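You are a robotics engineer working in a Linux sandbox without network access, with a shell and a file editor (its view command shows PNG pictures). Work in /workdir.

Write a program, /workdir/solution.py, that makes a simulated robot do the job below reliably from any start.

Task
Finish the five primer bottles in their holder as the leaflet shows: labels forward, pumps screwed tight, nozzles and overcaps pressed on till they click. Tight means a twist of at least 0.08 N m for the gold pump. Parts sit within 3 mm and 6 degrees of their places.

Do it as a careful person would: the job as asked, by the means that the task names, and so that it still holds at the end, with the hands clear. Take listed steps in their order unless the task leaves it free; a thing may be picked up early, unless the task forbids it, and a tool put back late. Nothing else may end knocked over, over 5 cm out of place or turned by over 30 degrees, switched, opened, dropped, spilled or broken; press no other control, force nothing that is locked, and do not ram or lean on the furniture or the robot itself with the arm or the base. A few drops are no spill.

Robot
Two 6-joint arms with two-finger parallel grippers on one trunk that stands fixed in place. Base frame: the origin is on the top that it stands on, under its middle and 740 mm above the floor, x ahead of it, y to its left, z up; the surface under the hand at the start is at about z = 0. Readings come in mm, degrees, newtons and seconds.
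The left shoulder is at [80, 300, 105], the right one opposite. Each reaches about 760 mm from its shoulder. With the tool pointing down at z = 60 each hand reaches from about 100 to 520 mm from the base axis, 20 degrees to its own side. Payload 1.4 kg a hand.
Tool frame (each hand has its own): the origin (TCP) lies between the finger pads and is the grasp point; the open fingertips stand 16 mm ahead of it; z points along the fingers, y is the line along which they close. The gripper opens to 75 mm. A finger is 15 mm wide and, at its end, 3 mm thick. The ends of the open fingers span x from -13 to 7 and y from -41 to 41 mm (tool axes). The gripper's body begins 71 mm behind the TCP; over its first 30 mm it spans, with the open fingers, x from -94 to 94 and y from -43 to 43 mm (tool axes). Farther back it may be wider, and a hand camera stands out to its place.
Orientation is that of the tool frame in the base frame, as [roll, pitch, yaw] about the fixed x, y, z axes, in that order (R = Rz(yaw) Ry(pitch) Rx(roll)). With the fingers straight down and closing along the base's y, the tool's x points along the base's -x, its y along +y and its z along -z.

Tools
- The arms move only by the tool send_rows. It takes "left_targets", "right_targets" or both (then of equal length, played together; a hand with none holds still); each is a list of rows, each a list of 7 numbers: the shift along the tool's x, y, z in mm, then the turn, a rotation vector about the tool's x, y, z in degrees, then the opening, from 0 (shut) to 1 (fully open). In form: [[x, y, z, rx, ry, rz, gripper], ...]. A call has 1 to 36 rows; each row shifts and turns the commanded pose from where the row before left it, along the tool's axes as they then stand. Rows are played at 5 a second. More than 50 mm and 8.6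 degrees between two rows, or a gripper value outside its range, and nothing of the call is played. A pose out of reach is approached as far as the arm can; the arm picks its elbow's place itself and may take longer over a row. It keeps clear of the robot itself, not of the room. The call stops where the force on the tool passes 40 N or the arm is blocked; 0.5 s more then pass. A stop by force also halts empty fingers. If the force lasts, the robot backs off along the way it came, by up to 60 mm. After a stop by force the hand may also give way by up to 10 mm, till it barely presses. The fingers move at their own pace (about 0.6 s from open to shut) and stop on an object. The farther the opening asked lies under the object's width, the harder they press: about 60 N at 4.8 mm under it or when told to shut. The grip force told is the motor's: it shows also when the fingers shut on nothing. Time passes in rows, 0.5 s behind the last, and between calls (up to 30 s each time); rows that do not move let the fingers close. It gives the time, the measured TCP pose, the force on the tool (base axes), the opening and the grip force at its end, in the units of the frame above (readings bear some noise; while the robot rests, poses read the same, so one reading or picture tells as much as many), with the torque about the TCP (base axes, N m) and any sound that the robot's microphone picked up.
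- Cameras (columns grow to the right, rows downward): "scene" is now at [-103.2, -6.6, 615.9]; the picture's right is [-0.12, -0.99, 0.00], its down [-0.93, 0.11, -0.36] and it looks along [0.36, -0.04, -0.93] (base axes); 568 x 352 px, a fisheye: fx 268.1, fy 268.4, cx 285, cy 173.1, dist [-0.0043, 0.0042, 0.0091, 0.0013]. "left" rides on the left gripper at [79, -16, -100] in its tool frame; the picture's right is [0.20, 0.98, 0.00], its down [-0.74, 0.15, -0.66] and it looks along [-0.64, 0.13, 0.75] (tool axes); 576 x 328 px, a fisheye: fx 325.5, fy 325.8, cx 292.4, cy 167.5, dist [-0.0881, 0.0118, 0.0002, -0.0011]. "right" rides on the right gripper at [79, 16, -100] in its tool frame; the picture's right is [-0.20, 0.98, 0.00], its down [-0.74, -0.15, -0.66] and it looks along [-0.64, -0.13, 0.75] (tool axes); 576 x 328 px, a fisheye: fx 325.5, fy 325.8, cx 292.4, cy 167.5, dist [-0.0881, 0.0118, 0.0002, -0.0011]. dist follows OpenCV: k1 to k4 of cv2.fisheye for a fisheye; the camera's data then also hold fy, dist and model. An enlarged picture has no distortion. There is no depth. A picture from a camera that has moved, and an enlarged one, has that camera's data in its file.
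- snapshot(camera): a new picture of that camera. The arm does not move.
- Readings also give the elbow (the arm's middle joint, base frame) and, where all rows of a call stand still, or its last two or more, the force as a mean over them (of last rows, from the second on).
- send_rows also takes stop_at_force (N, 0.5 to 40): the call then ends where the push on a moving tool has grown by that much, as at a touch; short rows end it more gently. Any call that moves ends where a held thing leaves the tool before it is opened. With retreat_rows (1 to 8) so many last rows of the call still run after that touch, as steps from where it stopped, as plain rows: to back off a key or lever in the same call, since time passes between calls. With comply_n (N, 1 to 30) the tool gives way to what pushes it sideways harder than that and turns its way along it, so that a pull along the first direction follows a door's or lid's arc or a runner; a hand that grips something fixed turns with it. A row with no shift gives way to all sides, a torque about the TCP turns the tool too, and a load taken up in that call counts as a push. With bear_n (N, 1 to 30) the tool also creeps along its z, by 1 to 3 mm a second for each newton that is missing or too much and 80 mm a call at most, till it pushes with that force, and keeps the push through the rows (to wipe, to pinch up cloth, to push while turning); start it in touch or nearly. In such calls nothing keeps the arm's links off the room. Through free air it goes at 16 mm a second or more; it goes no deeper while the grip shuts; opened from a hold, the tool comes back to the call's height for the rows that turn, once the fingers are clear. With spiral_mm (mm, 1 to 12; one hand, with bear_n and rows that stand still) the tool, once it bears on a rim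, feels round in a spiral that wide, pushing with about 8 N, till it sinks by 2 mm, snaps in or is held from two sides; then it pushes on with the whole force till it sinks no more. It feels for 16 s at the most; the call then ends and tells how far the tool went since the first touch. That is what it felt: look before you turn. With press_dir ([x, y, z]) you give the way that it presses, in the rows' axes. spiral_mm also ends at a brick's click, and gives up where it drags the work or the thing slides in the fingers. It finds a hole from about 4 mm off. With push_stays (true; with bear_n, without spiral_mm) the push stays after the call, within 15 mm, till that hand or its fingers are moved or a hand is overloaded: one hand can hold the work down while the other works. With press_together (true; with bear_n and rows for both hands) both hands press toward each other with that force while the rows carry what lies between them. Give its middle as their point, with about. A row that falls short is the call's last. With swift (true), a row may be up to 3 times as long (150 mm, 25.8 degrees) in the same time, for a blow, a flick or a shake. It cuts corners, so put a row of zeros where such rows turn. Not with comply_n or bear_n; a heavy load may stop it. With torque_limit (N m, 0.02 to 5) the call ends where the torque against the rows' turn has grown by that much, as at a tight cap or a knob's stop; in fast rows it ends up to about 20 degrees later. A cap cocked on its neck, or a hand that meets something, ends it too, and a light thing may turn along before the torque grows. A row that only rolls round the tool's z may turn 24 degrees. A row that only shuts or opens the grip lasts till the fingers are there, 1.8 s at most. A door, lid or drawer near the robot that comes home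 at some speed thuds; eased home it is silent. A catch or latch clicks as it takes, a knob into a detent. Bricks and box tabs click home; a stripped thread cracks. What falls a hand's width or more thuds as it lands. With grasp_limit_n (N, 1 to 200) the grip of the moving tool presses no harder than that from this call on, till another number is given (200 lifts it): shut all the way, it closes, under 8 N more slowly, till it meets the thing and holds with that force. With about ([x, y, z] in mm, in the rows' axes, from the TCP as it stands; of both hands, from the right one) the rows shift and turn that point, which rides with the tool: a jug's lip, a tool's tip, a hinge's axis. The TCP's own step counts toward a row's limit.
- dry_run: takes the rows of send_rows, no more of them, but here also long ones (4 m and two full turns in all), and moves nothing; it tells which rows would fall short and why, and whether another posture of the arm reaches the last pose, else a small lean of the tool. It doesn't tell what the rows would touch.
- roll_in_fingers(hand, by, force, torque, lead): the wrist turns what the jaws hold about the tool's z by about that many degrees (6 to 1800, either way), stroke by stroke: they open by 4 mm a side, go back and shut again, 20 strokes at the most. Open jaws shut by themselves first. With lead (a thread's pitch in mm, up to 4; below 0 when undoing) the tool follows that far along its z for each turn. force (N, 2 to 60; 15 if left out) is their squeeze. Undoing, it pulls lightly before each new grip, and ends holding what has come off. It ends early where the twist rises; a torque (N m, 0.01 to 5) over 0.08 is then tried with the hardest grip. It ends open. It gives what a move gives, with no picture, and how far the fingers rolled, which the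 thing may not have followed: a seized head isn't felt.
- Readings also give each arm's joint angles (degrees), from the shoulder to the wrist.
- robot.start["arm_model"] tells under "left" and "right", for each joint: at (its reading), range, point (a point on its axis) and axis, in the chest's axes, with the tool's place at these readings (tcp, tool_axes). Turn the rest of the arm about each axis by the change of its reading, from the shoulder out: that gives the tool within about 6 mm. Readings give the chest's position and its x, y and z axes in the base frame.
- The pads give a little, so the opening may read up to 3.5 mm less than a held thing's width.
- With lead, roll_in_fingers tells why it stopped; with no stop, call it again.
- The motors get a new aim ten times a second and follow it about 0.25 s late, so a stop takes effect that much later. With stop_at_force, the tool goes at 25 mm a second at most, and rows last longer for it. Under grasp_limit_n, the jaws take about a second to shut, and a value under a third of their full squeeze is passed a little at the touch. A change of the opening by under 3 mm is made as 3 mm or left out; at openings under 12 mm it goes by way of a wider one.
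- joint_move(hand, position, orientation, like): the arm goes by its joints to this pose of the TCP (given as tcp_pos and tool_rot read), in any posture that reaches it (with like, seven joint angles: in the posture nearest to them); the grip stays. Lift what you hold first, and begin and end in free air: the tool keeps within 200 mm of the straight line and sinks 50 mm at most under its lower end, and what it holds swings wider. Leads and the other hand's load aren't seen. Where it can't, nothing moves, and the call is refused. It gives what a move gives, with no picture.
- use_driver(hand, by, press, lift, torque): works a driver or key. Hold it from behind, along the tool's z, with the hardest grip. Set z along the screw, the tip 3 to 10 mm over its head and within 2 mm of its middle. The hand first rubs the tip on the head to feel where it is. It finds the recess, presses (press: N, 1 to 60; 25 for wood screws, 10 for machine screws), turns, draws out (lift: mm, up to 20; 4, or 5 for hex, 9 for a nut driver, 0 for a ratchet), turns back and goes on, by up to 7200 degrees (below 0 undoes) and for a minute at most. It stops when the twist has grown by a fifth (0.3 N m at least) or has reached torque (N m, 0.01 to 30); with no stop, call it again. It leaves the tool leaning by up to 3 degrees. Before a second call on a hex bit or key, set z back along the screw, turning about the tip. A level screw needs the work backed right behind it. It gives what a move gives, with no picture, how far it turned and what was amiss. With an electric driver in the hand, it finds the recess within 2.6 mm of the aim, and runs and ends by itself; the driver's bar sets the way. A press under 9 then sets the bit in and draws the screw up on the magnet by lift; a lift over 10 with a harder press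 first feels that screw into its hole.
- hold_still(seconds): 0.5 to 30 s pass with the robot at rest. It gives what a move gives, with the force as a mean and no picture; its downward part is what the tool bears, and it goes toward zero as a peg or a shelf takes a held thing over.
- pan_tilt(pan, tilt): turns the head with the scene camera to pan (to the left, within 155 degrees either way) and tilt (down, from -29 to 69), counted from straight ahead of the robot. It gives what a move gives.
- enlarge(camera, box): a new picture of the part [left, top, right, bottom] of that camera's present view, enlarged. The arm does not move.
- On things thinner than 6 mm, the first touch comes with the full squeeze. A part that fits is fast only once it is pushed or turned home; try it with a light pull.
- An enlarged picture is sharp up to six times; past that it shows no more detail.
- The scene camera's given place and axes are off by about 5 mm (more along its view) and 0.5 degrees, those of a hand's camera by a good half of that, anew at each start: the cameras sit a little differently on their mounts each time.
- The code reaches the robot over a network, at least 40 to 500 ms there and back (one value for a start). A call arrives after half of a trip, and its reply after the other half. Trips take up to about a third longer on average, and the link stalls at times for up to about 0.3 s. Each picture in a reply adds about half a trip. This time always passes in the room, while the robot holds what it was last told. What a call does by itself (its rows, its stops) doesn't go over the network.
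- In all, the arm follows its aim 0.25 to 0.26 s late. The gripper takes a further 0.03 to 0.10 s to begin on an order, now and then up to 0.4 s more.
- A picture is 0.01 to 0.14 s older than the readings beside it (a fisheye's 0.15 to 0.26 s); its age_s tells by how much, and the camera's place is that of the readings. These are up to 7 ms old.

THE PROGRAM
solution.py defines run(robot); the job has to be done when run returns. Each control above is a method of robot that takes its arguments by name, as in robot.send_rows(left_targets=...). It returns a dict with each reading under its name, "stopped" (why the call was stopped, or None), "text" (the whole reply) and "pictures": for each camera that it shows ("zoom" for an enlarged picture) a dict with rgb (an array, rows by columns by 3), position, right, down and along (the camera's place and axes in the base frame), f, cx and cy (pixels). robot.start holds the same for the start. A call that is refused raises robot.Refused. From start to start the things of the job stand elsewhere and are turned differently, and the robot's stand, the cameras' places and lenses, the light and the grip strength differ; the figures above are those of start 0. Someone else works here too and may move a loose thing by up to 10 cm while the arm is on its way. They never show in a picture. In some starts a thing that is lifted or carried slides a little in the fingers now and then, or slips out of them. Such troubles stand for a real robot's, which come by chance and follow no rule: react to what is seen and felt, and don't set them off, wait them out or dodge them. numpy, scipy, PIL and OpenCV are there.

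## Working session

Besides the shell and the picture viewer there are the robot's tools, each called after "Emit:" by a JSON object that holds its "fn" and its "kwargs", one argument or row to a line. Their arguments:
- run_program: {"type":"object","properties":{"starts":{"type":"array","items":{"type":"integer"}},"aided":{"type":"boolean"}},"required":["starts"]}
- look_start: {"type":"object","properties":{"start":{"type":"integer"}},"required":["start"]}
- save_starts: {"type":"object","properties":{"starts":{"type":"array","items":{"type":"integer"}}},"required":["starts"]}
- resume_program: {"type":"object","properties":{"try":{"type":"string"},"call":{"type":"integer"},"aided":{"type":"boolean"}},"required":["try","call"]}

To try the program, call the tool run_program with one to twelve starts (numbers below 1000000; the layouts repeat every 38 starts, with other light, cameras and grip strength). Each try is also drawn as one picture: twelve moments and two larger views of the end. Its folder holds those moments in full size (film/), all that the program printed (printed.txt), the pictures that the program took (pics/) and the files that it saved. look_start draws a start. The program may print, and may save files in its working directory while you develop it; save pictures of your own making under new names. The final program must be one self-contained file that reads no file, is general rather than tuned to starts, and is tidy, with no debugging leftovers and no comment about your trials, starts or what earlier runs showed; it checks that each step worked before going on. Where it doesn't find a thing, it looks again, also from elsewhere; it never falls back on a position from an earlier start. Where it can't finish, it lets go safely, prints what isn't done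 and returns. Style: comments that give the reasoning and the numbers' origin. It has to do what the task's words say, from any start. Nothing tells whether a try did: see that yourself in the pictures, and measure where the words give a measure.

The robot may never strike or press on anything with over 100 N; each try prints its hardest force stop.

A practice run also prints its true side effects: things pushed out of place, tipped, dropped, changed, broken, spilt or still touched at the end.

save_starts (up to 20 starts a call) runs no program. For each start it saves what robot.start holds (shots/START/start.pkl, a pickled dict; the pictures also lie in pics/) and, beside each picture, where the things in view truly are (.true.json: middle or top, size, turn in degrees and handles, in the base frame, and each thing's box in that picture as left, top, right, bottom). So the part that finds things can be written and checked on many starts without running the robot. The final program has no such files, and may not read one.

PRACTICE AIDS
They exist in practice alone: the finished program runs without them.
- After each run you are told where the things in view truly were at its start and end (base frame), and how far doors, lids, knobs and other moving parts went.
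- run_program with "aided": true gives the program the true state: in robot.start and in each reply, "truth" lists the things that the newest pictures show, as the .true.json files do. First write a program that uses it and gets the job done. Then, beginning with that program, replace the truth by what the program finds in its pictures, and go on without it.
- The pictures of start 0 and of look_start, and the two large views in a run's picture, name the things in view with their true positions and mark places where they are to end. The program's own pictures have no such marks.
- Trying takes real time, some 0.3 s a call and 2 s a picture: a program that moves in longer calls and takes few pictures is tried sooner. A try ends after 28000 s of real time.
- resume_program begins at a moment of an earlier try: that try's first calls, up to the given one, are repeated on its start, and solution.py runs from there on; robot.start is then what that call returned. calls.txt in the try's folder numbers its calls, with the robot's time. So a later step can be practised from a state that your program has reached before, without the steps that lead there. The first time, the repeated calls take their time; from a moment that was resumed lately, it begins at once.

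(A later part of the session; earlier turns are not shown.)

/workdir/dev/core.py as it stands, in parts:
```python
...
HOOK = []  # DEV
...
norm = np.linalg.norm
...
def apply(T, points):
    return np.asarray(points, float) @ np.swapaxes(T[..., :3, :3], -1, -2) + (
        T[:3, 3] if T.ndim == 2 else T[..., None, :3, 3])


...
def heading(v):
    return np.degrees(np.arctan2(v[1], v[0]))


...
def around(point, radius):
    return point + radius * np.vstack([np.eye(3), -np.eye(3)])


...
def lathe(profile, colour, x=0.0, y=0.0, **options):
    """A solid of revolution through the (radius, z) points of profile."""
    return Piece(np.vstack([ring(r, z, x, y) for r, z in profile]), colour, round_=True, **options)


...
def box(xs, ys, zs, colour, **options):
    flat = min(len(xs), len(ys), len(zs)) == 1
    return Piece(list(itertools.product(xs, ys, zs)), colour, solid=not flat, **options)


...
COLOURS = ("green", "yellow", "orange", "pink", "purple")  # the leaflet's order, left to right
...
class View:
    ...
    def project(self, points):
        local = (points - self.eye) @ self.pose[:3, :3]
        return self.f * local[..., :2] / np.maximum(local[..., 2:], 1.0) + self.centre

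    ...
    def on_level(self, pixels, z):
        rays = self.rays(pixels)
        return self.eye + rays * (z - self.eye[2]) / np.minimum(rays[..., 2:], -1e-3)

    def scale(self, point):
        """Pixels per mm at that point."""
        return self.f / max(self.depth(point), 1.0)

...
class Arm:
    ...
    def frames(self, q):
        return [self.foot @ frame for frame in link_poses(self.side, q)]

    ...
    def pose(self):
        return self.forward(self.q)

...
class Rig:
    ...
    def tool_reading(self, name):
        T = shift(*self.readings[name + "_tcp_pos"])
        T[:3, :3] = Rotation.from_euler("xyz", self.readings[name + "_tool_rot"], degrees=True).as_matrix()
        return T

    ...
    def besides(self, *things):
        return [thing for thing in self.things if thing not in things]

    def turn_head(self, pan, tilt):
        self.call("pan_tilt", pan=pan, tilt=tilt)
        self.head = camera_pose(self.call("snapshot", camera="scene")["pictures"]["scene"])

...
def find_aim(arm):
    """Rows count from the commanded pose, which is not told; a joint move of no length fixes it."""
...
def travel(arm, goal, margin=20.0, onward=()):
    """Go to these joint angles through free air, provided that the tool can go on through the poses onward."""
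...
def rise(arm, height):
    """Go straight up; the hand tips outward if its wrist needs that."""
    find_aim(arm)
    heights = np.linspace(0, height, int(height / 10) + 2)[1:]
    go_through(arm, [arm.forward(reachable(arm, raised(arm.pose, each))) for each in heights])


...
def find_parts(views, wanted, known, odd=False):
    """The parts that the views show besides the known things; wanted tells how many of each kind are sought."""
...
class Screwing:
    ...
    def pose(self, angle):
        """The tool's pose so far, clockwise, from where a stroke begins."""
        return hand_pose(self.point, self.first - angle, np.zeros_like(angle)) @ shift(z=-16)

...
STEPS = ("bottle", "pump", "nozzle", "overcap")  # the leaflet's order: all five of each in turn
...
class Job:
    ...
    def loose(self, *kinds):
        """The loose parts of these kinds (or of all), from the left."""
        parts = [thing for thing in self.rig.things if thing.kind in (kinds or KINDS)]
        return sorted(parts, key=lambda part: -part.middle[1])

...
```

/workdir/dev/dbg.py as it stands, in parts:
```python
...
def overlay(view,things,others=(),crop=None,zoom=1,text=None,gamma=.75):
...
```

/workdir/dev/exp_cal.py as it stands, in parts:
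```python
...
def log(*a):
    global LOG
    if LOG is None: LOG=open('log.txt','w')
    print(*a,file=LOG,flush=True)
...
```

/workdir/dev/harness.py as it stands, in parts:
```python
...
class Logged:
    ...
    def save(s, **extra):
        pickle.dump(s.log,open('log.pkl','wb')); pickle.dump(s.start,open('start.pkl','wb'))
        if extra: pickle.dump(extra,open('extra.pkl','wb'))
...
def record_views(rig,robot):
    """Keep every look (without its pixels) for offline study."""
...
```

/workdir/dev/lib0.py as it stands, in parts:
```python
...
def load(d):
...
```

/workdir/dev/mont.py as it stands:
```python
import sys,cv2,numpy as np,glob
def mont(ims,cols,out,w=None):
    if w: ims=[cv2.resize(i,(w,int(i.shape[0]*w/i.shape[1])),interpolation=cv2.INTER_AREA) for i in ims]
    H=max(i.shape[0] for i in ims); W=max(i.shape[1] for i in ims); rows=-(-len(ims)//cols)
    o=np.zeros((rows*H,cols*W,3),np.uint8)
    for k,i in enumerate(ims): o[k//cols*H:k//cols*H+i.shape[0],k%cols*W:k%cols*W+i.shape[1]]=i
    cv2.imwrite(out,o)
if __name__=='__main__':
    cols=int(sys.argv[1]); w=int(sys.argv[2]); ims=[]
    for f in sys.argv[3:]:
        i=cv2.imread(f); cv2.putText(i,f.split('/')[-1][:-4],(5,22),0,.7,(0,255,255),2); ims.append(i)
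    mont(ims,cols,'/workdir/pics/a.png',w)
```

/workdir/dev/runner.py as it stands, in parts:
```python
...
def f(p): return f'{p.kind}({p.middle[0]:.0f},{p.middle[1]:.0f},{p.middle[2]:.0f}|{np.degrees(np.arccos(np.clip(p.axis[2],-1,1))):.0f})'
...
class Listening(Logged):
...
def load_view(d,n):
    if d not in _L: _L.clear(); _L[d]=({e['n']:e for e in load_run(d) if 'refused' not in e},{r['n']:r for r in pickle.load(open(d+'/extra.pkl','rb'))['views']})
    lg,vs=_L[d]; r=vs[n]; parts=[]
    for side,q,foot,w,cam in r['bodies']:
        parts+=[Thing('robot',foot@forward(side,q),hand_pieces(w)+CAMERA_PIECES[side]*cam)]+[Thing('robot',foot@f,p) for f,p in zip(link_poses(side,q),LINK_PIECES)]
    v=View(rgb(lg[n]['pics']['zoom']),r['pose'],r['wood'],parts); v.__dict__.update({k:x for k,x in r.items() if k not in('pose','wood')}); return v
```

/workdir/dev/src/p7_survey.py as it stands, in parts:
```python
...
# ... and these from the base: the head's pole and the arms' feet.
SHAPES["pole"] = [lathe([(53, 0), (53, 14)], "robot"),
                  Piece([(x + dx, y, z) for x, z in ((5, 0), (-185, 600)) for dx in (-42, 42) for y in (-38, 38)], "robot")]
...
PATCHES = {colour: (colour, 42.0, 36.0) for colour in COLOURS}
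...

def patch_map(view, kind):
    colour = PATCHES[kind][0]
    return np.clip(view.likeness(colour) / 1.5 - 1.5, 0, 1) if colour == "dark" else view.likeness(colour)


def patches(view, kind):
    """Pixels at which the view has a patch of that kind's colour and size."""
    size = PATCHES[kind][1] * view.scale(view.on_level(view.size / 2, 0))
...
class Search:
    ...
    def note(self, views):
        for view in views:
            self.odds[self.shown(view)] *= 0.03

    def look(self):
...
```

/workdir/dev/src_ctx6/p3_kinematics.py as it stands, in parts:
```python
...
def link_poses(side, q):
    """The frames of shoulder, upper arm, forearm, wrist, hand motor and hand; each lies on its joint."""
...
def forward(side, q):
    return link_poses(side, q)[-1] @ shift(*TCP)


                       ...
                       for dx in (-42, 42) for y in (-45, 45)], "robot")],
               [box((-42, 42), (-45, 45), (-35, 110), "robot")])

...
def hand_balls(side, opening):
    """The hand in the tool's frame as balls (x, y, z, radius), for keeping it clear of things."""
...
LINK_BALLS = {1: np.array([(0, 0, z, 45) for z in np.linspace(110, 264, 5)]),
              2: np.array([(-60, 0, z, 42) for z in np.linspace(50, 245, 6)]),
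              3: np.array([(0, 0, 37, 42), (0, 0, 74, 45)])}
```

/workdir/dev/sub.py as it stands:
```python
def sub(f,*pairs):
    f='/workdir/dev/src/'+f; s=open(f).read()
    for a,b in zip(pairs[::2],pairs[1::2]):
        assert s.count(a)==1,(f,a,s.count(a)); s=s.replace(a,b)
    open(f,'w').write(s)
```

View /workdir/pics/a.png

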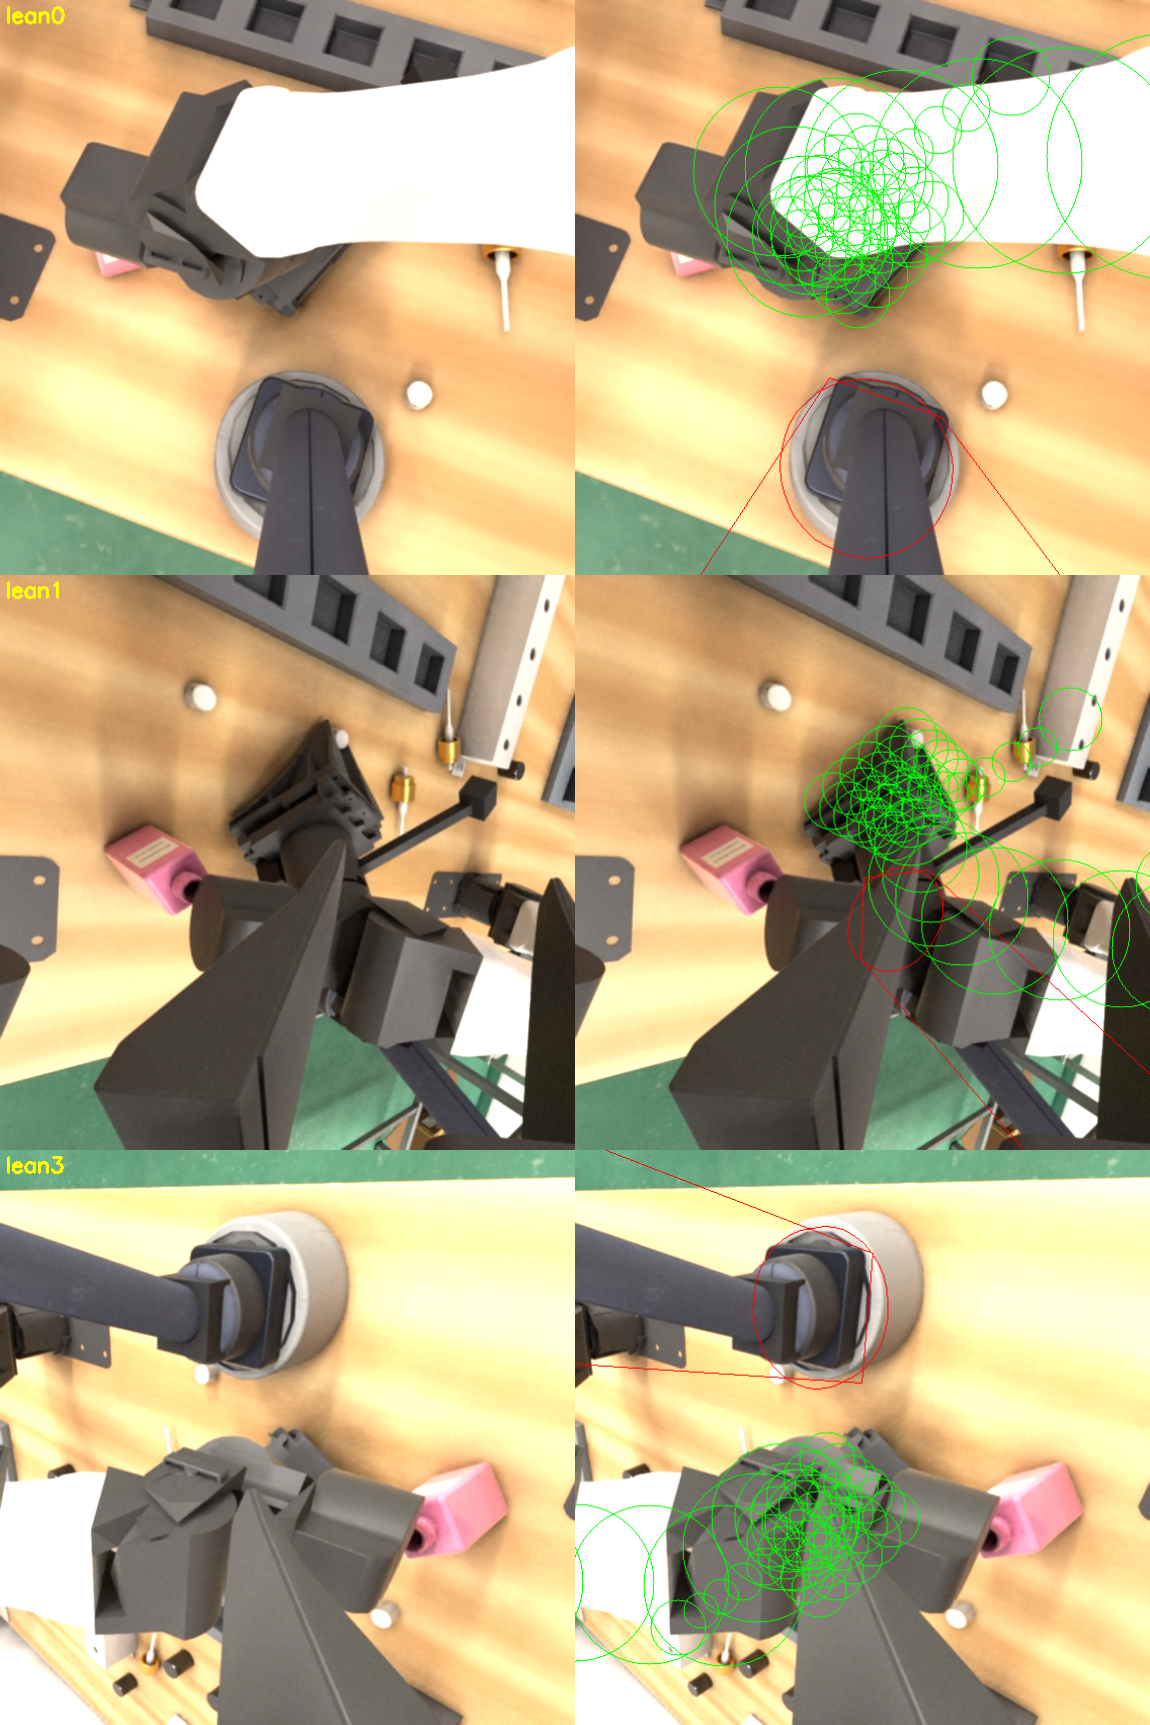

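```bash
cd /workdir/dev; cp -r src src_ctx7; python - <<'E'
from sub import sub
sub('src/p3_kinematics.py','''               [box((-42, 42), (-45, 45), (-35, 110), "robot")])''','''               [box((-42, 42), (-45, 45), (-35, 110), "robot"), box((-94, -42), (-33, 33), (40, 108), "robot")])''',
'''              3: np.array([(0, 0, 37, 42), (0, 0, 74, 45)])}''','''              3: np.array([(0, 0, 37, 42), (0, 0, 74, 45), (-45, 0, 72, 37), (-70, 0, 72, 37)])}''')
sub('src/p7_survey.py','lathe([(53, 0), (53, 14)], "robot")','lathe([(53, 0), (53, 45)], "robot")')
E
python build.py
cat > exp_lean.py <<'E'
from runner import *
def exp(robot):
    robot=Listening(robot); robot.views=[]
    job=pickle.load(open('/workdir/runs/030_start39/ck445.pkl','rb')); g=job.rig; g.robot=robot; g.readings=robot.start
    for a in g.arms: a.held=None; a.note(g.tool_reading(a.name)); a.aim,a.aim_known=a.read,False
    record_views(g,robot)
    L,R=g.arms
    try:
        find_aim(R); rise(R,120)
        for q in ([60,10,70,20,90,0],[60,0,60,-40,90,90],[70,-10,70,70,140,-90],[75,-25,90,-60,30,60],[30,-20,90,80,90,100],[100,10,50,60,20,0]):
            try: travel(R,np.array(q,float))
            except Trouble as e: print(q,e); continue
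            c=R.frames(R.q)[4][:3,3]*.6+.4*R.pose[:3,3]; g.turn_head(heading(c+(100,0,0)),float(np.clip(np.degrees(np.arctan2(616-c[2],np.hypot(c[0]+100,c[1]))),0,68))); g.look(None,around(c,190))
    finally: robot.save(views=robot.views)
E
cat > t48.py <<'E'
from runner import *
d='/workdir/runs/'+sys.argv[1]; X=pickle.load(open(d+'/extra.pkl','rb'))['views']; ims=[]
for r in X:
    if r['name']!='scene': continue
    v=load_view(d,r['n']); im=np.clip(255*(v.rgb/255)**.55,0,255).astype(np.uint8)[...,::-1].copy(); im=cv2.resize(im,(568,568)) if 0 else im
    side,q,foot,w,_=r['bodies'][1]; fr=[foot@f for f in link_poses(side,q)]; hb=hand_balls(side,w)
    for col,sets in (((0,255,0),[(apply(foot@forward(side,q),hb[:,:3]),hb)]),((0,0,255),[(apply(fr[j],e[:,:3]),e) for j,e in LINK_BALLS.items()])):
        m=np.zeros(im.shape[:2],np.uint8)
        for c,b in sets:
            for p,rr in zip(c,b[:,3]): cv2.circle(m,tuple(int(x) for x in v.project(p)),int(rr*v.scale(p)),255,-1)
        cv2.drawContours(im,cv2.findContours(m,cv2.RETR_LIST,cv2.CHAIN_APPROX_NONE)[0],-1,col,1)
    ims.append(cv2.resize(im,(560,560)))
while len(ims)%3: ims.append(ims[0]*0)
cv2.imwrite('/workdir/pics/a.png',np.vstack([np.hstack(ims[i:i+3]) for i in range(0,len(ims),3)]))
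E
```

```text
Traceback (most recent call last):
  File "<stdin>", line 2, in <module>
  File "/workdir/dev/sub.py", line 2, in sub
    f='/workdir/dev/src/'+f; s=open(f).read()
                               ~~~~^^^
FileNotFoundError: [Errno 2] No such file or directory: '/workdir/dev/src/src/p3_kinematics.py'
```

Emit:
{"fn": "resume_program", "kwargs": {
  "try": "030_start39",
  "call": 109
}}

```text
start 39: the program ran to its end; ended at 214 s after 28 calls; force stops 0; side effects: none; picture: runs/032_start39/film.png
truly, at the start (base frame, mm): green primer bottle middle [385.0, 267.0, 38.0], turned 159.0 degrees; yellow primer bottle middle [457.0, 328.0, 38.0], turned -82.0 degrees; orange primer bottle middle [425.0, 185.0, 38.0], turned -35.0 degrees; pink primer bottle middle [93.0, 152.0, 38.0], turned 128.0 degrees; purple primer bottle middle [476.0, 42.0, 38.0], turned 66.0 degrees; gold pump middle [454.0, -131.0, 12.0], turned 80.0 degrees; round overcap middle [308.0, -248.0, 15.0], turned 113.0 degrees; gold pump middle [260.0, -140.0, 13.0], turned -40.0 degrees; white nozzle middle [68.0, -62.0, 7.0], turned -91.0 degrees; round overcap middle [250.0, -298.0, 15.0], turned 162.0 degrees; gold pump middle [530.0, -260.0, 12.0], turned 83.0 degrees; white nozzle middle [280.0, 313.0, 7.0], turned -40.0 degrees; round overcap middle [426.0, -77.0, 15.0], turned 116.0 degrees; gold pump middle [386.0, 83.0, 12.0], turned -161.0 degrees; round overcap middle [421.0, -6.0, 15.0], turned -169.0 degrees; gold pump middle [168.0, -94.0, 12.0], turned -75.0 degrees
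truly, at the end (base frame, mm): green primer bottle middle [385.0, 267.0, 38.0], turned 159.0 degrees; yellow primer bottle middle [457.0, 328.0, 38.0], turned -82.0 degrees; orange primer bottle middle [425.0, 185.0, 38.0], turned -35.0 degrees; pink primer bottle middle [98.0, 156.0, 38.0], turned 127.0 degrees; purple primer bottle middle [476.0, 42.0, 38.0], turned 66.0 degrees; gold pump middle [454.0, -131.0, 12.0], turned 80.0 degrees; white nozzle middle [215.0, 10.0, 7.0], turned 143.0 degrees; round overcap middle [308.0, -248.0, 15.0], turned 113.0 degrees; gold pump middle [260.0, -140.0, 13.0], turned -40.0 degrees; white nozzle middle [68.0, -62.0, 7.0], turned -91.0 degrees; round overcap middle [250.0, -298.0, 15.0], turned 162.0 degrees; gold pump middle [530.0, -260.0, 12.0], turned 83.0 degrees; white nozzle middle [280.0, 313.0, 7.0], turned -40.0 degrees; round overcap middle [426.0, -77.0, 15.0], turned 116.0 degrees; gold pump middle [386.0, 83.0, 12.0], turned -161.0 degrees; white nozzle middle [212.0, 131.0, 7.0], turned 156.0 degrees
[100, 10, 50, 60, 20, 0] there is no clear way for the right arm
```

```bash
cd /workdir/dev; python t48.py 032_start39
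```

```text
(no output)
```

View /workdir/pics/a.png

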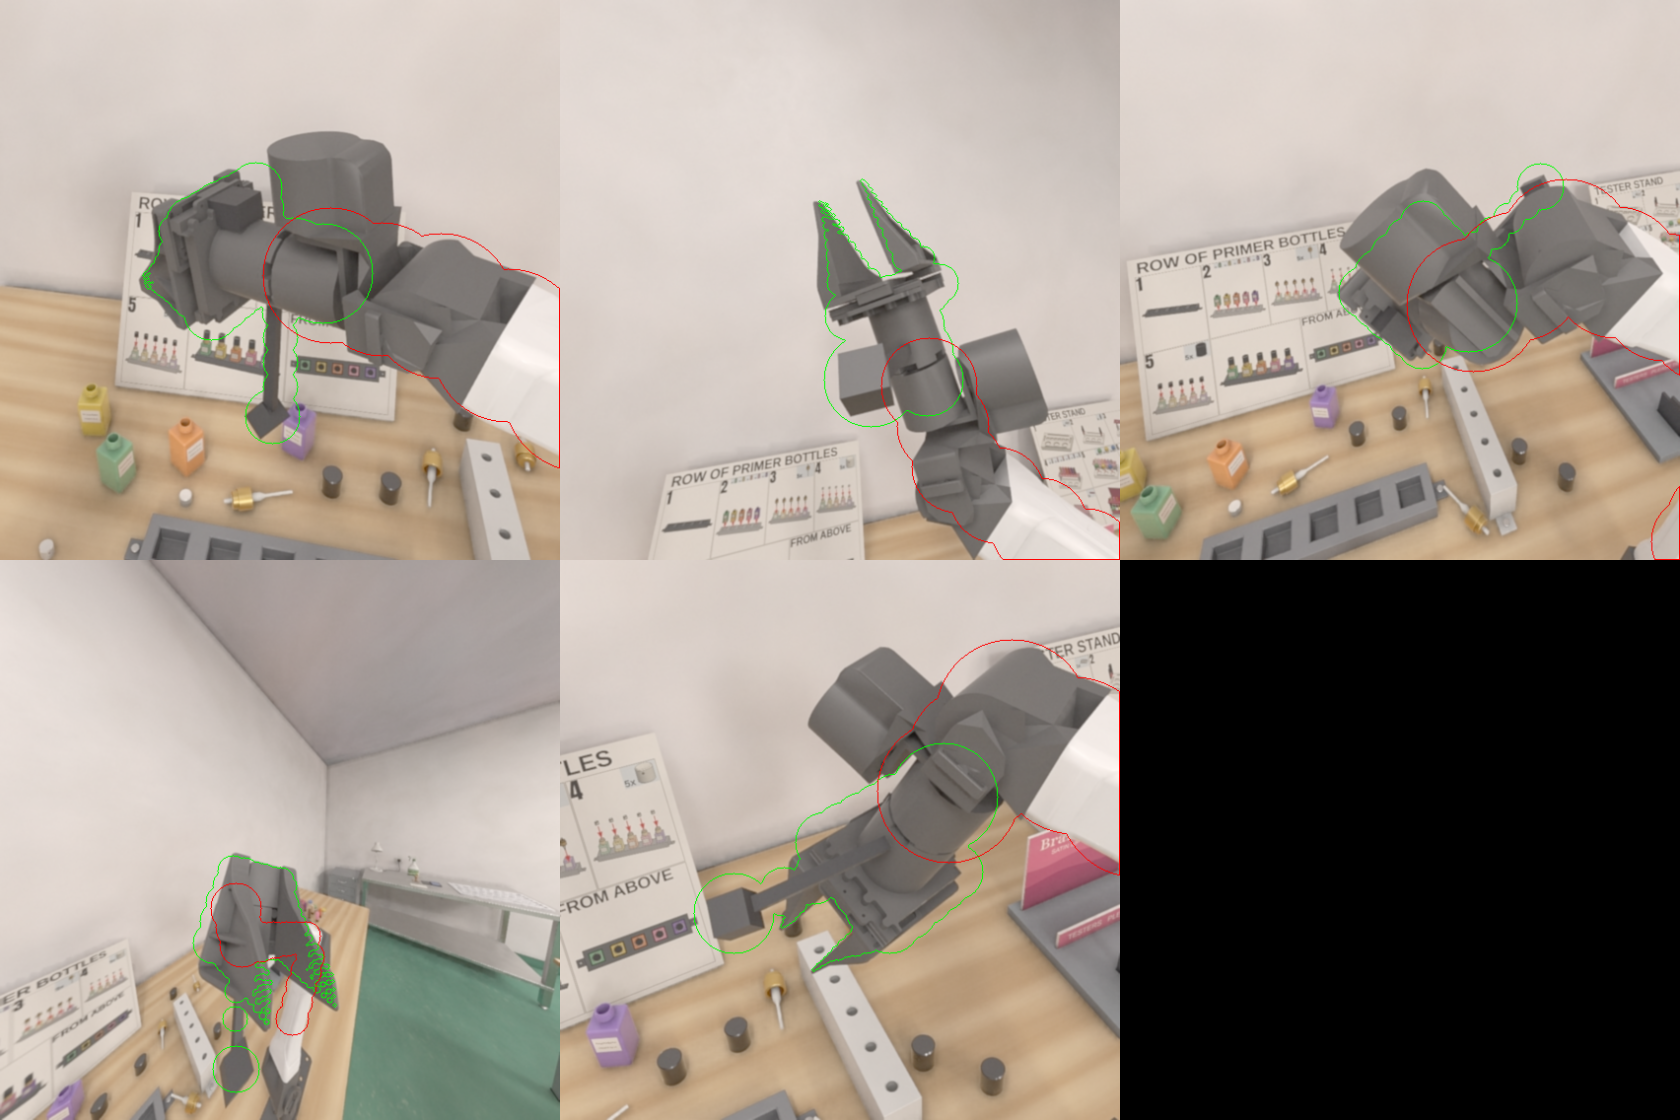

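```bash
cd /workdir/dev; python - <<'E'
from sub import sub
sub('p3_kinematics.py','''               [box((-42, 42), (-45, 45), (-35, 110), "robot")])''','''               [box((-42, 42), (-45, 45), (-35, 110), "robot"), box((-94, -42), (-33, 33), (36, 108), "robot")])''',
'''              3: np.array([(0, 0, 37, 42), (0, 0, 74, 45)])}''','''              3: np.array([(0, 0, 37, 42), (0, 0, 74, 45), (-45, 0, 70, 38), (-72, 0, 70, 38)])}''')
sub('p7_survey.py','lathe([(53, 0), (53, 14)], "robot")','lathe([(53, 0), (53, 45)], "robot")')
E
python build.py; python t48.py 032_start39
```

```text
(no output)
```

View /workdir/pics/a.png

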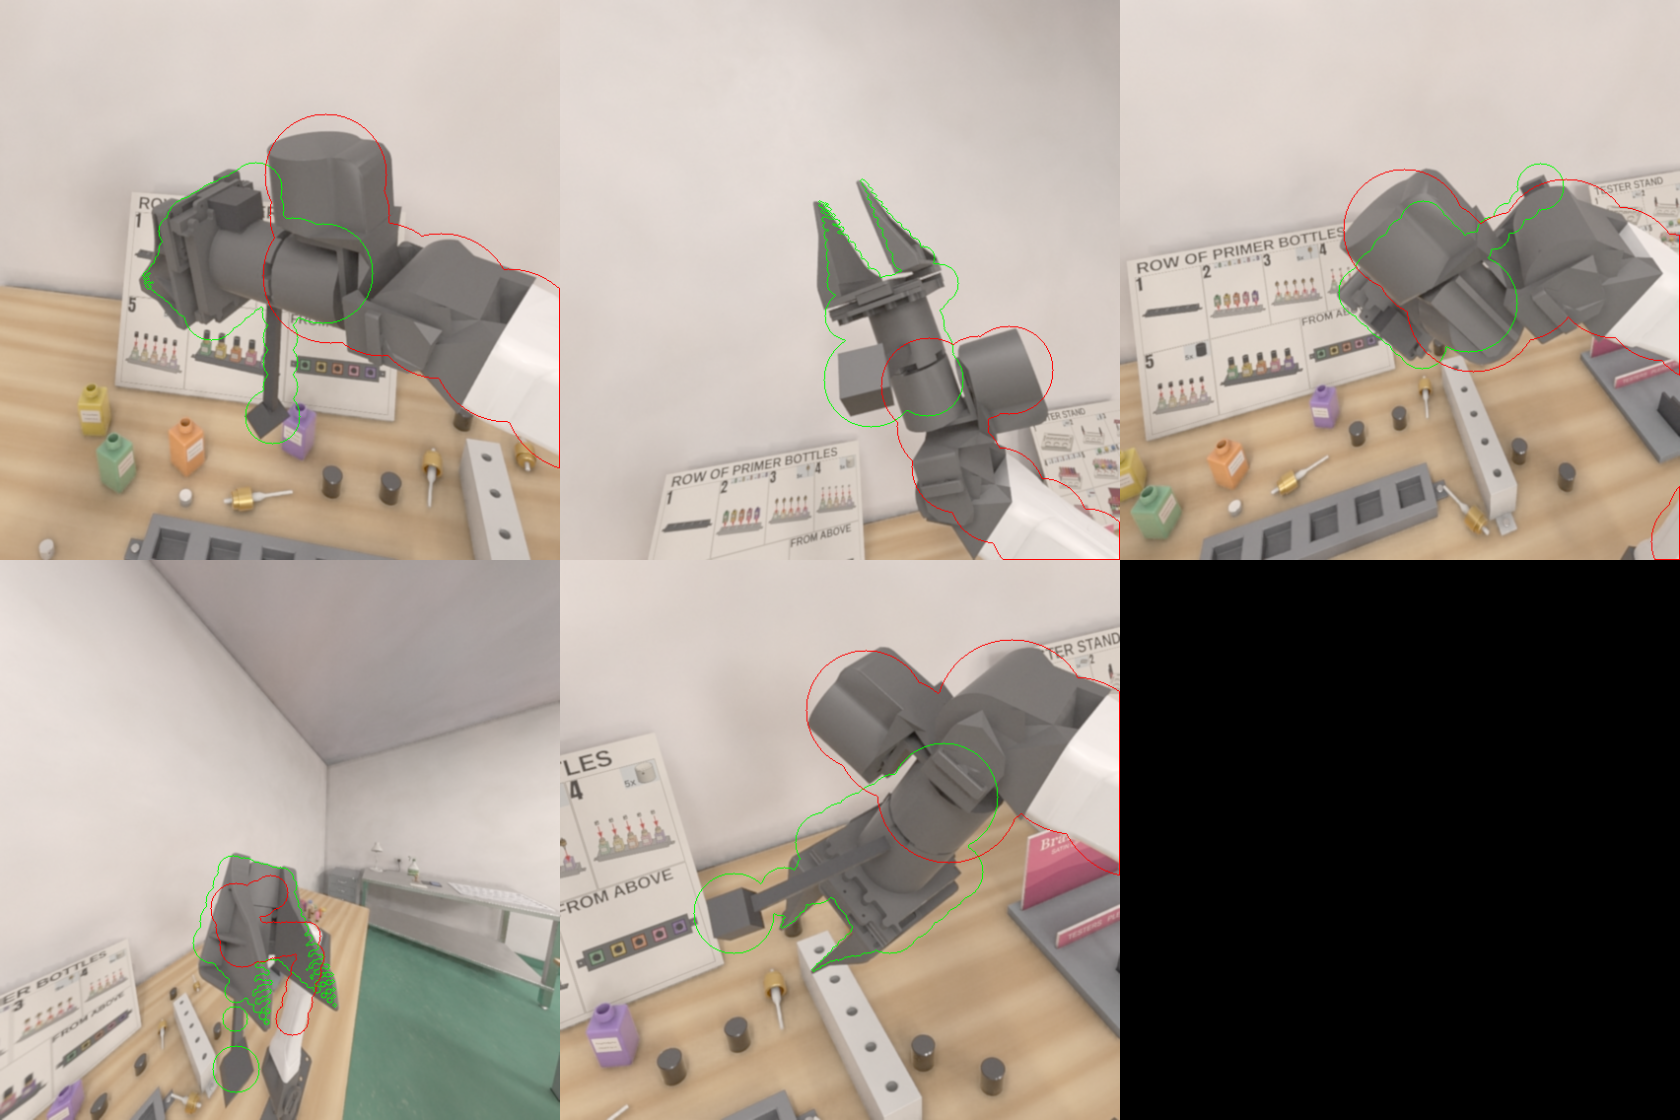

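```bash
cd /workdir/dev; python - <<'E'
from sub import sub
sub('p3_kinematics.py','(-45, 0, 70, 38), (-72, 0, 70, 38)','(-45, 0, 68, 40), (-72, 0, 68, 40)')
E
python build.py; tail -12 ../runs/030_start39/log.txt | cut -c1-700; cat exp_drop.py | tail -40; cat t24.py
```

```text
  lags 2 1 1 1 0 1
  [426] gripped width 33.5 force 26.0
  [428] hold green score 0.92 seen 0.53 moved [ 0.1  0.1  0.   0.1 -0.3  0.8]
drop green(196,57,171|3) [13.6  0.6  0. ]
  [431] ~~ send_rows stopped=None heard: thud
  [434] measure orange score 0.87 seen 0.57 moved [-1.1 -1.5  0.5 -0.  -0.   1.7]
  lags 1 1 1 2 2
  [440] gripped width 33.5 force 25.9
  [442] hold orange score 0.86 seen 0.54 moved [ 0.1  0.1 -0.2  0.4 -1.   0.7]
drop orange(438,-121,121|22) [-5.9  5.3  0. ]
checkpoint 445
stock [511 869s 894r] ['overcap(172,198,15|0)0.77', 'pink(103,152,38|0)0.97', 'nozzle(196,148,7|0)1.00', 'nozzle(164,104,7|0)1.00', 'nozzle(434,104,7|0)1.00', 'purple(479,38,38|0)0.90', 'overcap(71,-19,13|90)0.69', 'pump(449,-41,12|90)0.94', 'nozzle(203,-60,7|0)1.00', 'nozzle(69,-63,7|0)1.00', 'pump(168,-96,12|90)0.92', 'orange(511,-131,17|90)0.91', 'pump(262,-142,12|90)0.95', 'overcap(163,-166,15|0)0.84', 'overcap(558,-191,15|0)0.88', 'pump(530,-264,12|90)0.97', 'pump(390,-284,12|90)0.94', 'overcap(224,-286,15|0)0.84']
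            T=drawn_back(hand_pose(part.middle,rng.uniform(0,360,30),np.full(30,lean)),HOVER+8); sc=rate(arm,[T],40.)
            opts+=[(min(s,8)+(not arm.parked)+rng.uniform(0,.5),arm,t) for s,t in zip(sc,T) if s>3]
        for _,arm,t in sorted(opts,key=lambda o:-o[0])[:4]:
            try: take_turn(arm); arm.opening=40.; travel(arm,arm.inverse(t))
            except Trouble: continue
            v=look_at(arm,part.middle,74); g.robot.shots.append((v.n,tag,part.kind,part.pose.copy())); break
    g.robot.tag=None
def exp(robot):
    robot=Listening(robot); robot.views=[]; robot.shots=[]; keep_cases()
    try:
        job=Job(robot); g=job.rig; record_views(g,robot); tr=JobTracer(g,robot); tr.t0=time.time(); tr.base=0
        job.prepare(); job.take_stock(); rng=np.random.default_rng(int(os.getcwd().split('start')[-1]))
        def best(kind,skip): return sorted((p for p in job.loose(kind) if p not in skip),key=lambda p:-round(ease(g.arms,p))+norm(p.middle[:2]-(230,0))/500)[0]
        done=[]
        for kind,pocket,count in (('nozzle',2,2),('overcap',2,3)):
            p=best(kind,done); done.append(p); photos(job,p,'up',(0,22))
            p.pose=p.pose@shift(z=2*p.local_middle[2])@turn('x',180)
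            try:
                for _ in range(4):
                    with job.holder_filled():
                        job.counts[pocket]=count; moves=job.relays(p,[pocket]); job.counts[pocket]=0
                    moves=[m for m in moves if m.goal[2,2]>.7] or moves
                    m=job.approach(moves); trace('move',job,m,None); pick(m); put_down(m.arm,[m.goal])
                    photos(job,p,'down' if p.axis[2]>.8 else 'lying')
                    if p.axis[2]>.8: break
            except (Trouble,AttributeError) as e: trace('trouble',job,e); job.free_hands()
        for kind in ('nozzle','overcap','pump','nozzle','overcap','pump','nozzle','overcap','green','orange'):
            try:
                p=best(kind,done); done.append(p); m=job.approach([m for m in relay_moves(g.arms,p) if m.score>5]); pick(m); a=m.arm
                spot=free_spots(g)[rng.integers(3)]; T=m.goal@inv(a.hold); T=shift(*(spot-apply(m.goal,p.local_middle))*(1,1,0))@T
                travel(a,reachable(a,raised(T,rng.uniform(70,150))),15.)
                d=np.r_[rng.uniform(-25,25,2),0]; aims=aims_for(a,[shift(*d*k)@a.pose for k in (1,2,3)]); a.opening=60.; log('drop',f(p),d); a.held=None
                g.play({a:aims+aims[-1:]}); g.things.remove(p); g.things.append(Thing('other',shift(*spot),[slab((-40,40),(-40,40),(0,30))]))
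            except (Trouble,AttributeError) as e: trace('trouble',job,e); job.free_hands()
        g.things=[t for t in g.things if not(t.kind=='other' and len(t.pieces)==1 and t.pieces[0].half[2]==15)]
        old=[p.middle for p in job.loose() if p not in done[:2]]; trace('step',job); job.take_stock()
        for p in job.loose('nozzle','overcap'):
            if min(norm(p.middle-o) for o in old)>10: photos(job,p,'dropped',(0,22))
        job.free_hands()
    finally: robot.save(views=robot.views,shots=robot.shots); pickle.dump(CASES,open('cases.pkl','wb'))
from old import *
from dbg import *
import sys
for s in map(int,sys.argv[1:]):
    t0=time.time(); V=old_views(s); H=find_holder(V); v=max(V,key=lambda v:len(Outline(v,H,[]).pixels)); H.pose=Fit([v],H,[],[10,10,.01,.01,.01,3],reach=8).pose
    K=Thing('rack',H.pose@shift(60.5,-240.3)); K.pose=Fit(V,K,[],[5,5,.01,.01,.01,1],reach=8).pose
    known=[H,K,find_leaflet(V,H)]+[Thing('robot',np.eye(4),p) for p in TRUNK]+[Thing('other',H.pose,p) for p in FITTINGS]; T=truth_parts(s); M=[]; HOOK[:]=[lambda w,p:M.append(p)]
    P=find_parts(V,{k:n+1 for k,n in KINDS.items()},known); near=lambda p,L:any(p.kind==t.kind and norm(p.middle-t.middle)<16 for t in L); f=lambda p:f'{p.kind[:3]}({p.middle[0]:.0f},{p.middle[1]:.0f})'
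    extra=find_parts(V,{'pump':5-sum(p.kind=='pump' for p in P)},known+P,odd=True); P+=extra
    rej=sorted([m for m in M if not near(m,P)],key=lambda m:-m.quality)[:2]
    print(s,f'{time.time()-t0:.0f}s',len(P),[k for k,n in KINDS.items() if sum(p.kind==k for p in P)>n],'low',[f'{f(p)}{p.quality:.2f}' for p in P if p.quality<.72],'miss',[f(t) for t in T if not near(t,P)],'rej',[f'{f(p)}{p.quality:.2f}' for p in rej],'odd',[(f(p),p.axis[2].round(2),round(p.quality,2)) for p in extra],flush=True)
    mont([wire(overlay(v,P,known+P),v,known[2:3]) for v in V],3,f'../pics/d{s}.png')
```

```bash
cd /workdir/dev; cat > t49.py <<'E'
"""Re-run the last survey of a run offline: t49.py RUN ck first last"""
from runner import *
from dbg import *
d='/workdir/runs/'+sys.argv[1]; job=pickle.load(open(f'{d}/ck{sys.argv[2]}.pkl','rb')); g=job.rig; a,b=int(sys.argv[2]),int(sys.argv[3])
X=pickle.load(open(d+'/extra.pkl','rb'))['views']; V=[load_view(d,r['n']) for r in X if a<r['n']<=b and r['name']=='scene']
known=g.besides(*job.loose()); M=[]; core.HOOK[:]=[lambda w,*p:M.append(p[0])]
wanted=collections.Counter(kind for pocket, colour in enumerate(COLOURS) for kind in (colour, *STEPS[1:])[job.counts[pocket]:]); P=[]
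for odd in (False,True):
    for p in find_parts(V,wanted,known+P,odd): P.append(p); wanted[p.kind]-=1
print([f(p)+f'{p.quality:.2f}' for p in P]); print(+wanted)
print('rejected',[f(m)+f'{m.quality:.2f}' for m in M if wanted[m.kind]>0 and not any(norm(m.middle-p.middle)<5 for p in P)])
mont([overlay(v,P+[m for m in M if wanted[m.kind]>0 and m.quality>.3 and m not in P],known+P) for v in V[:6]],3,'../pics/a.png')
E
python t49.py 030_start39 445 511
```

```text
['nozzle(196,148,7|0)1.00', 'nozzle(164,104,7|0)1.00', 'nozzle(434,104,7|0)1.00', 'nozzle(203,-60,7|0)1.00', 'nozzle(69,-63,7|0)1.00', 'pink(103,152,38|0)0.97', 'pump(530,-264,12|90)0.97', 'pump(262,-142,12|90)0.95', 'pump(449,-41,12|90)0.94', 'pump(390,-284,12|90)0.94', 'pump(168,-96,12|90)0.92', 'purple(479,38,38|0)0.90', 'overcap(558,-191,15|0)0.88', 'overcap(224,-286,15|0)0.84', 'overcap(163,-166,15|0)0.84', 'overcap(172,198,15|0)0.77', 'orange(511,-131,17|90)0.91', 'overcap(71,-19,13|90)0.69']
Counter({'green': 1, 'yellow': 1})
rejected ['yellow(460,327,38|0)0.44', 'yellow(438,317,38|0)0.36', 'yellow(438,317,38|0)0.36', 'green(137,17,38|0)0.33', 'green(137,16,38|0)0.28', 'yellow(461,334,38|0)0.28', 'green(118,-13,38|0)0.28', 'yellow(460,327,38|0)0.44', 'yellow(438,317,38|0)0.36', 'yellow(438,317,38|0)0.36', 'green(137,17,38|0)0.33', 'green(137,16,38|0)0.28', 'yellow(461,334,38|0)0.28', 'green(118,-13,38|0)0.28', 'green(146,12,17|90)0.63', 'green(146,12,17|90)0.51', 'green(132,-10,17|90)0.43', 'yellow(449,325,17|90)0.34', 'yellow(483,339,17|90)0.34', 'yellow(449,325,17|90)0.31', 'yellow(482,340,17|90)0.30', 'green(146,12,17|90)0.63', 'green(146,12,17|90)0.51', 'green(132,-10,17|90)0.43', 'yellow(449,325,17|90)0.34', 'yellow(483,339,17|90)0.34', 'yellow(449,325,17|90)0.31', 'yellow(482,340,17|90)0.30']
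```

View /workdir/pics/a.png

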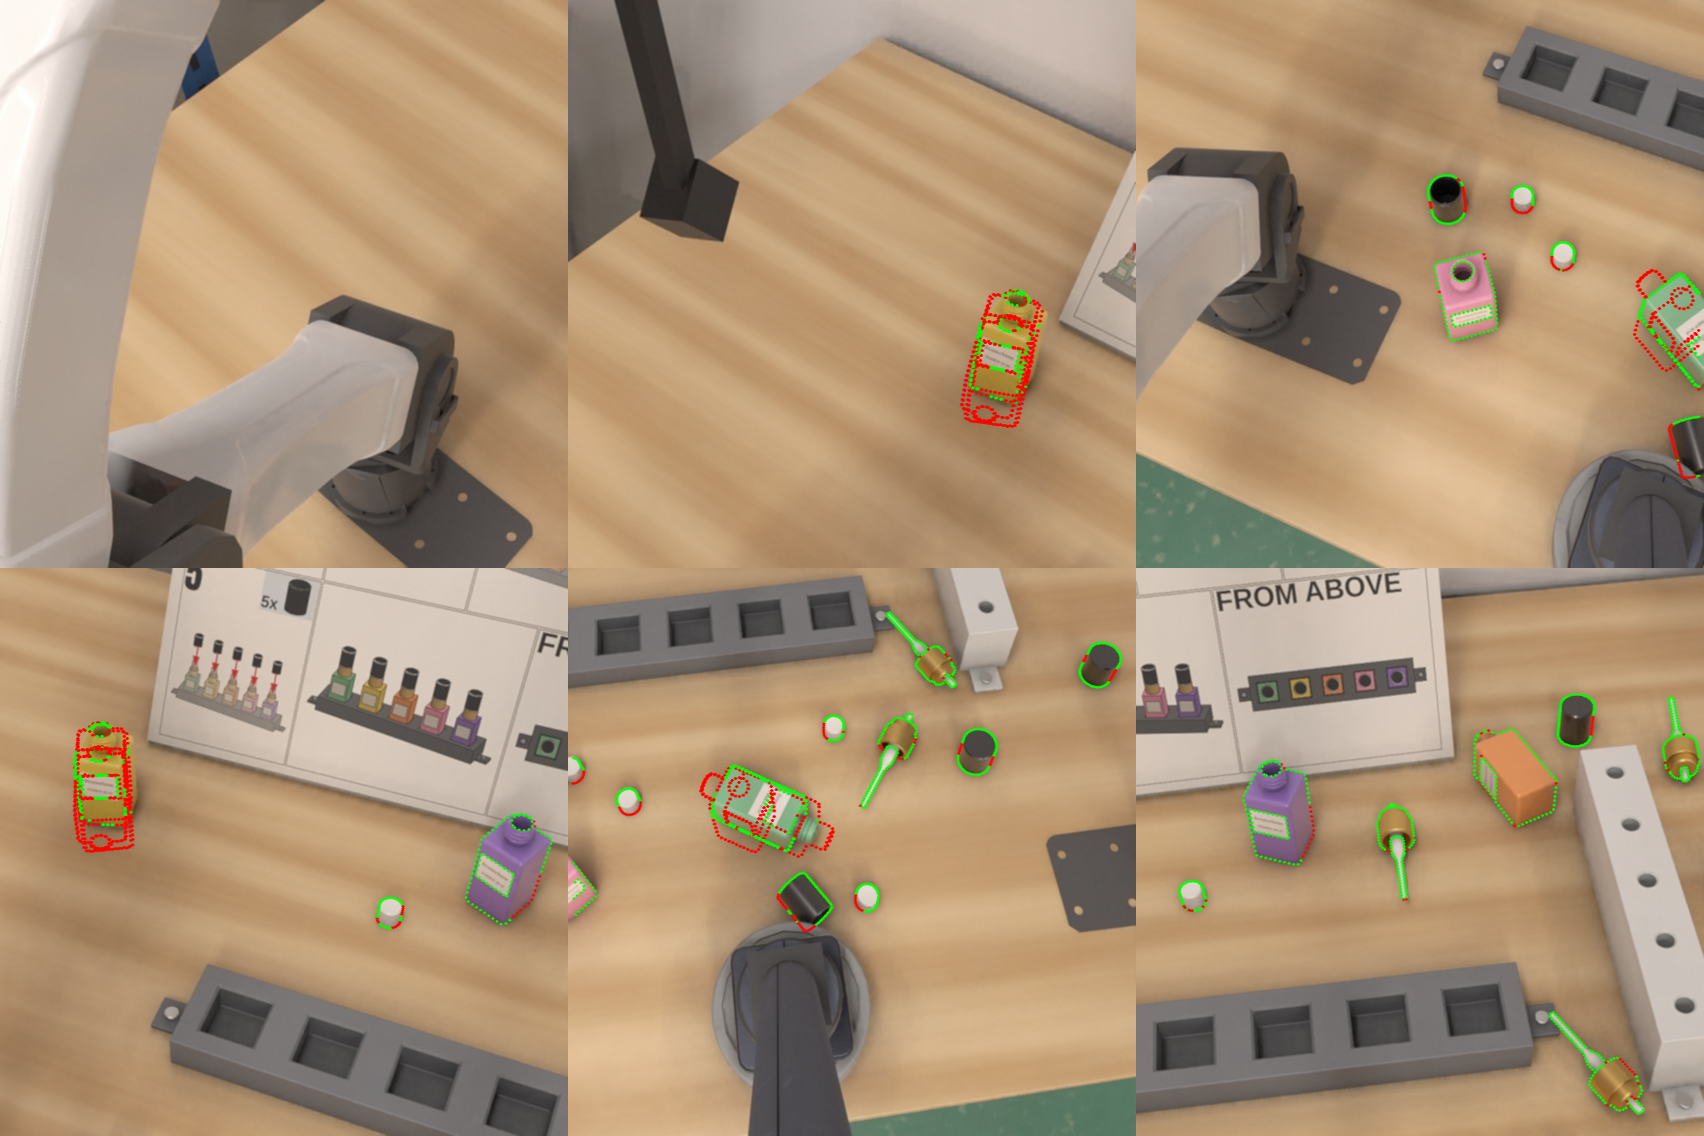

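```bash
cd /workdir/dev; python - <<'E'
from sub import sub
sub('p7_survey.py','''def patch_map(view, kind):
    colour = PATCHES[kind][0]
    return np.clip(view.likeness(colour) / 1.5 - 1.5, 0, 1) if colour == "dark" else view.likeness(colour)
''','''def patch_map(view, kind):
    likeness = view.likeness(PATCHES[kind][0])
    if kind in COLOURS:  # bridge the label, which is 23 mm high
        size = int(14 * view.scale(view.on_level(view.size / 2, 0))) * 2 + 1
        return cv2.morphologyEx(likeness, cv2.MORPH_CLOSE, np.ones((size, size)))
    return np.clip(likeness / 1.5 - 1.5, 0, 1) if kind == "overcap" else likeness
''')
E
python build.py; python t49.py 030_start39 445 511; cat > t50.py <<'E'
from runner import *
d='/workdir/runs/030_start39'; X=pickle.load(open(d+'/extra.pkl','rb'))['views']; V=[load_view(d,r['n']) for r in X if 445<r['n']<=511 and r['name']=='scene']
ims=[]
for v in (V[1],V[3]):
    p=v.project(np.array([460,327,38.])).astype(int); sl=np.s_[p[1]-80:p[1]+80,p[0]-70:p[0]+70]
    row=[v.rgb[sl][...,::-1]]+[np.repeat(255*m[sl][...,None],3,2) for m in (v.likeness('yellow'),v.likeness('gold'),patch_map(v,'yellow'))]
    ims.append(cv2.resize(np.hstack(row).clip(0,255).astype(np.uint8),None,fx=2,fy=2))
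    lg=np.log((v.rgb+4)/(v.wood+4)); c=np.stack([lg[...,0]-lg[...,1]+.19,lg[...,2]-lg[...,1]-.3,lg[...,1]],-1)
    print([c[p[1]+k,p[0]].round(2).tolist() for k in (-30,-20,25,35)])
cv2.imwrite('../pics/a.png',np.vstack(ims))
E
python t50.py
```

```text
['nozzle(196,148,7|0)1.00', 'nozzle(164,104,7|0)1.00', 'nozzle(434,104,7|0)1.00', 'nozzle(203,-60,7|0)1.00', 'nozzle(69,-63,7|0)1.00', 'pump(530,-264,12|90)0.97', 'pink(103,152,38|0)0.97', 'pump(262,-142,12|90)0.95', 'pump(449,-41,12|90)0.94', 'pump(390,-284,12|90)0.94', 'pump(168,-96,12|90)0.92', 'purple(479,38,38|0)0.91', 'overcap(558,-191,15|0)0.88', 'yellow(461,325,38|0)0.85', 'overcap(224,-286,15|0)0.84', 'overcap(163,-166,15|0)0.84', 'overcap(172,198,15|0)0.77', 'green(138,-1,17|90)0.93', 'orange(511,-131,17|90)0.91', 'overcap(71,-19,13|90)0.69']
Counter()
rejected []
[[0.18000000715255737, -1.0499999523162842, -0.009999999776482582], [0.20999999344348907, -1.3899999856948853, -0.47999998927116394], [0.07999999821186066, -0.09000000357627869, -0.09000000357627869], [0.20000000298023224, -1.0199999809265137, -0.1599999964237213]]
[[0.1599999964237213, -0.9300000071525574, 0.07999999821186066], [0.18000000715255737, -1.0399999618530273, -0.25], [0.07000000029802322, -0.05999999865889549, 0.1599999964237213], [0.20999999344348907, -1.100000023841858, -0.14000000059604645]]
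```

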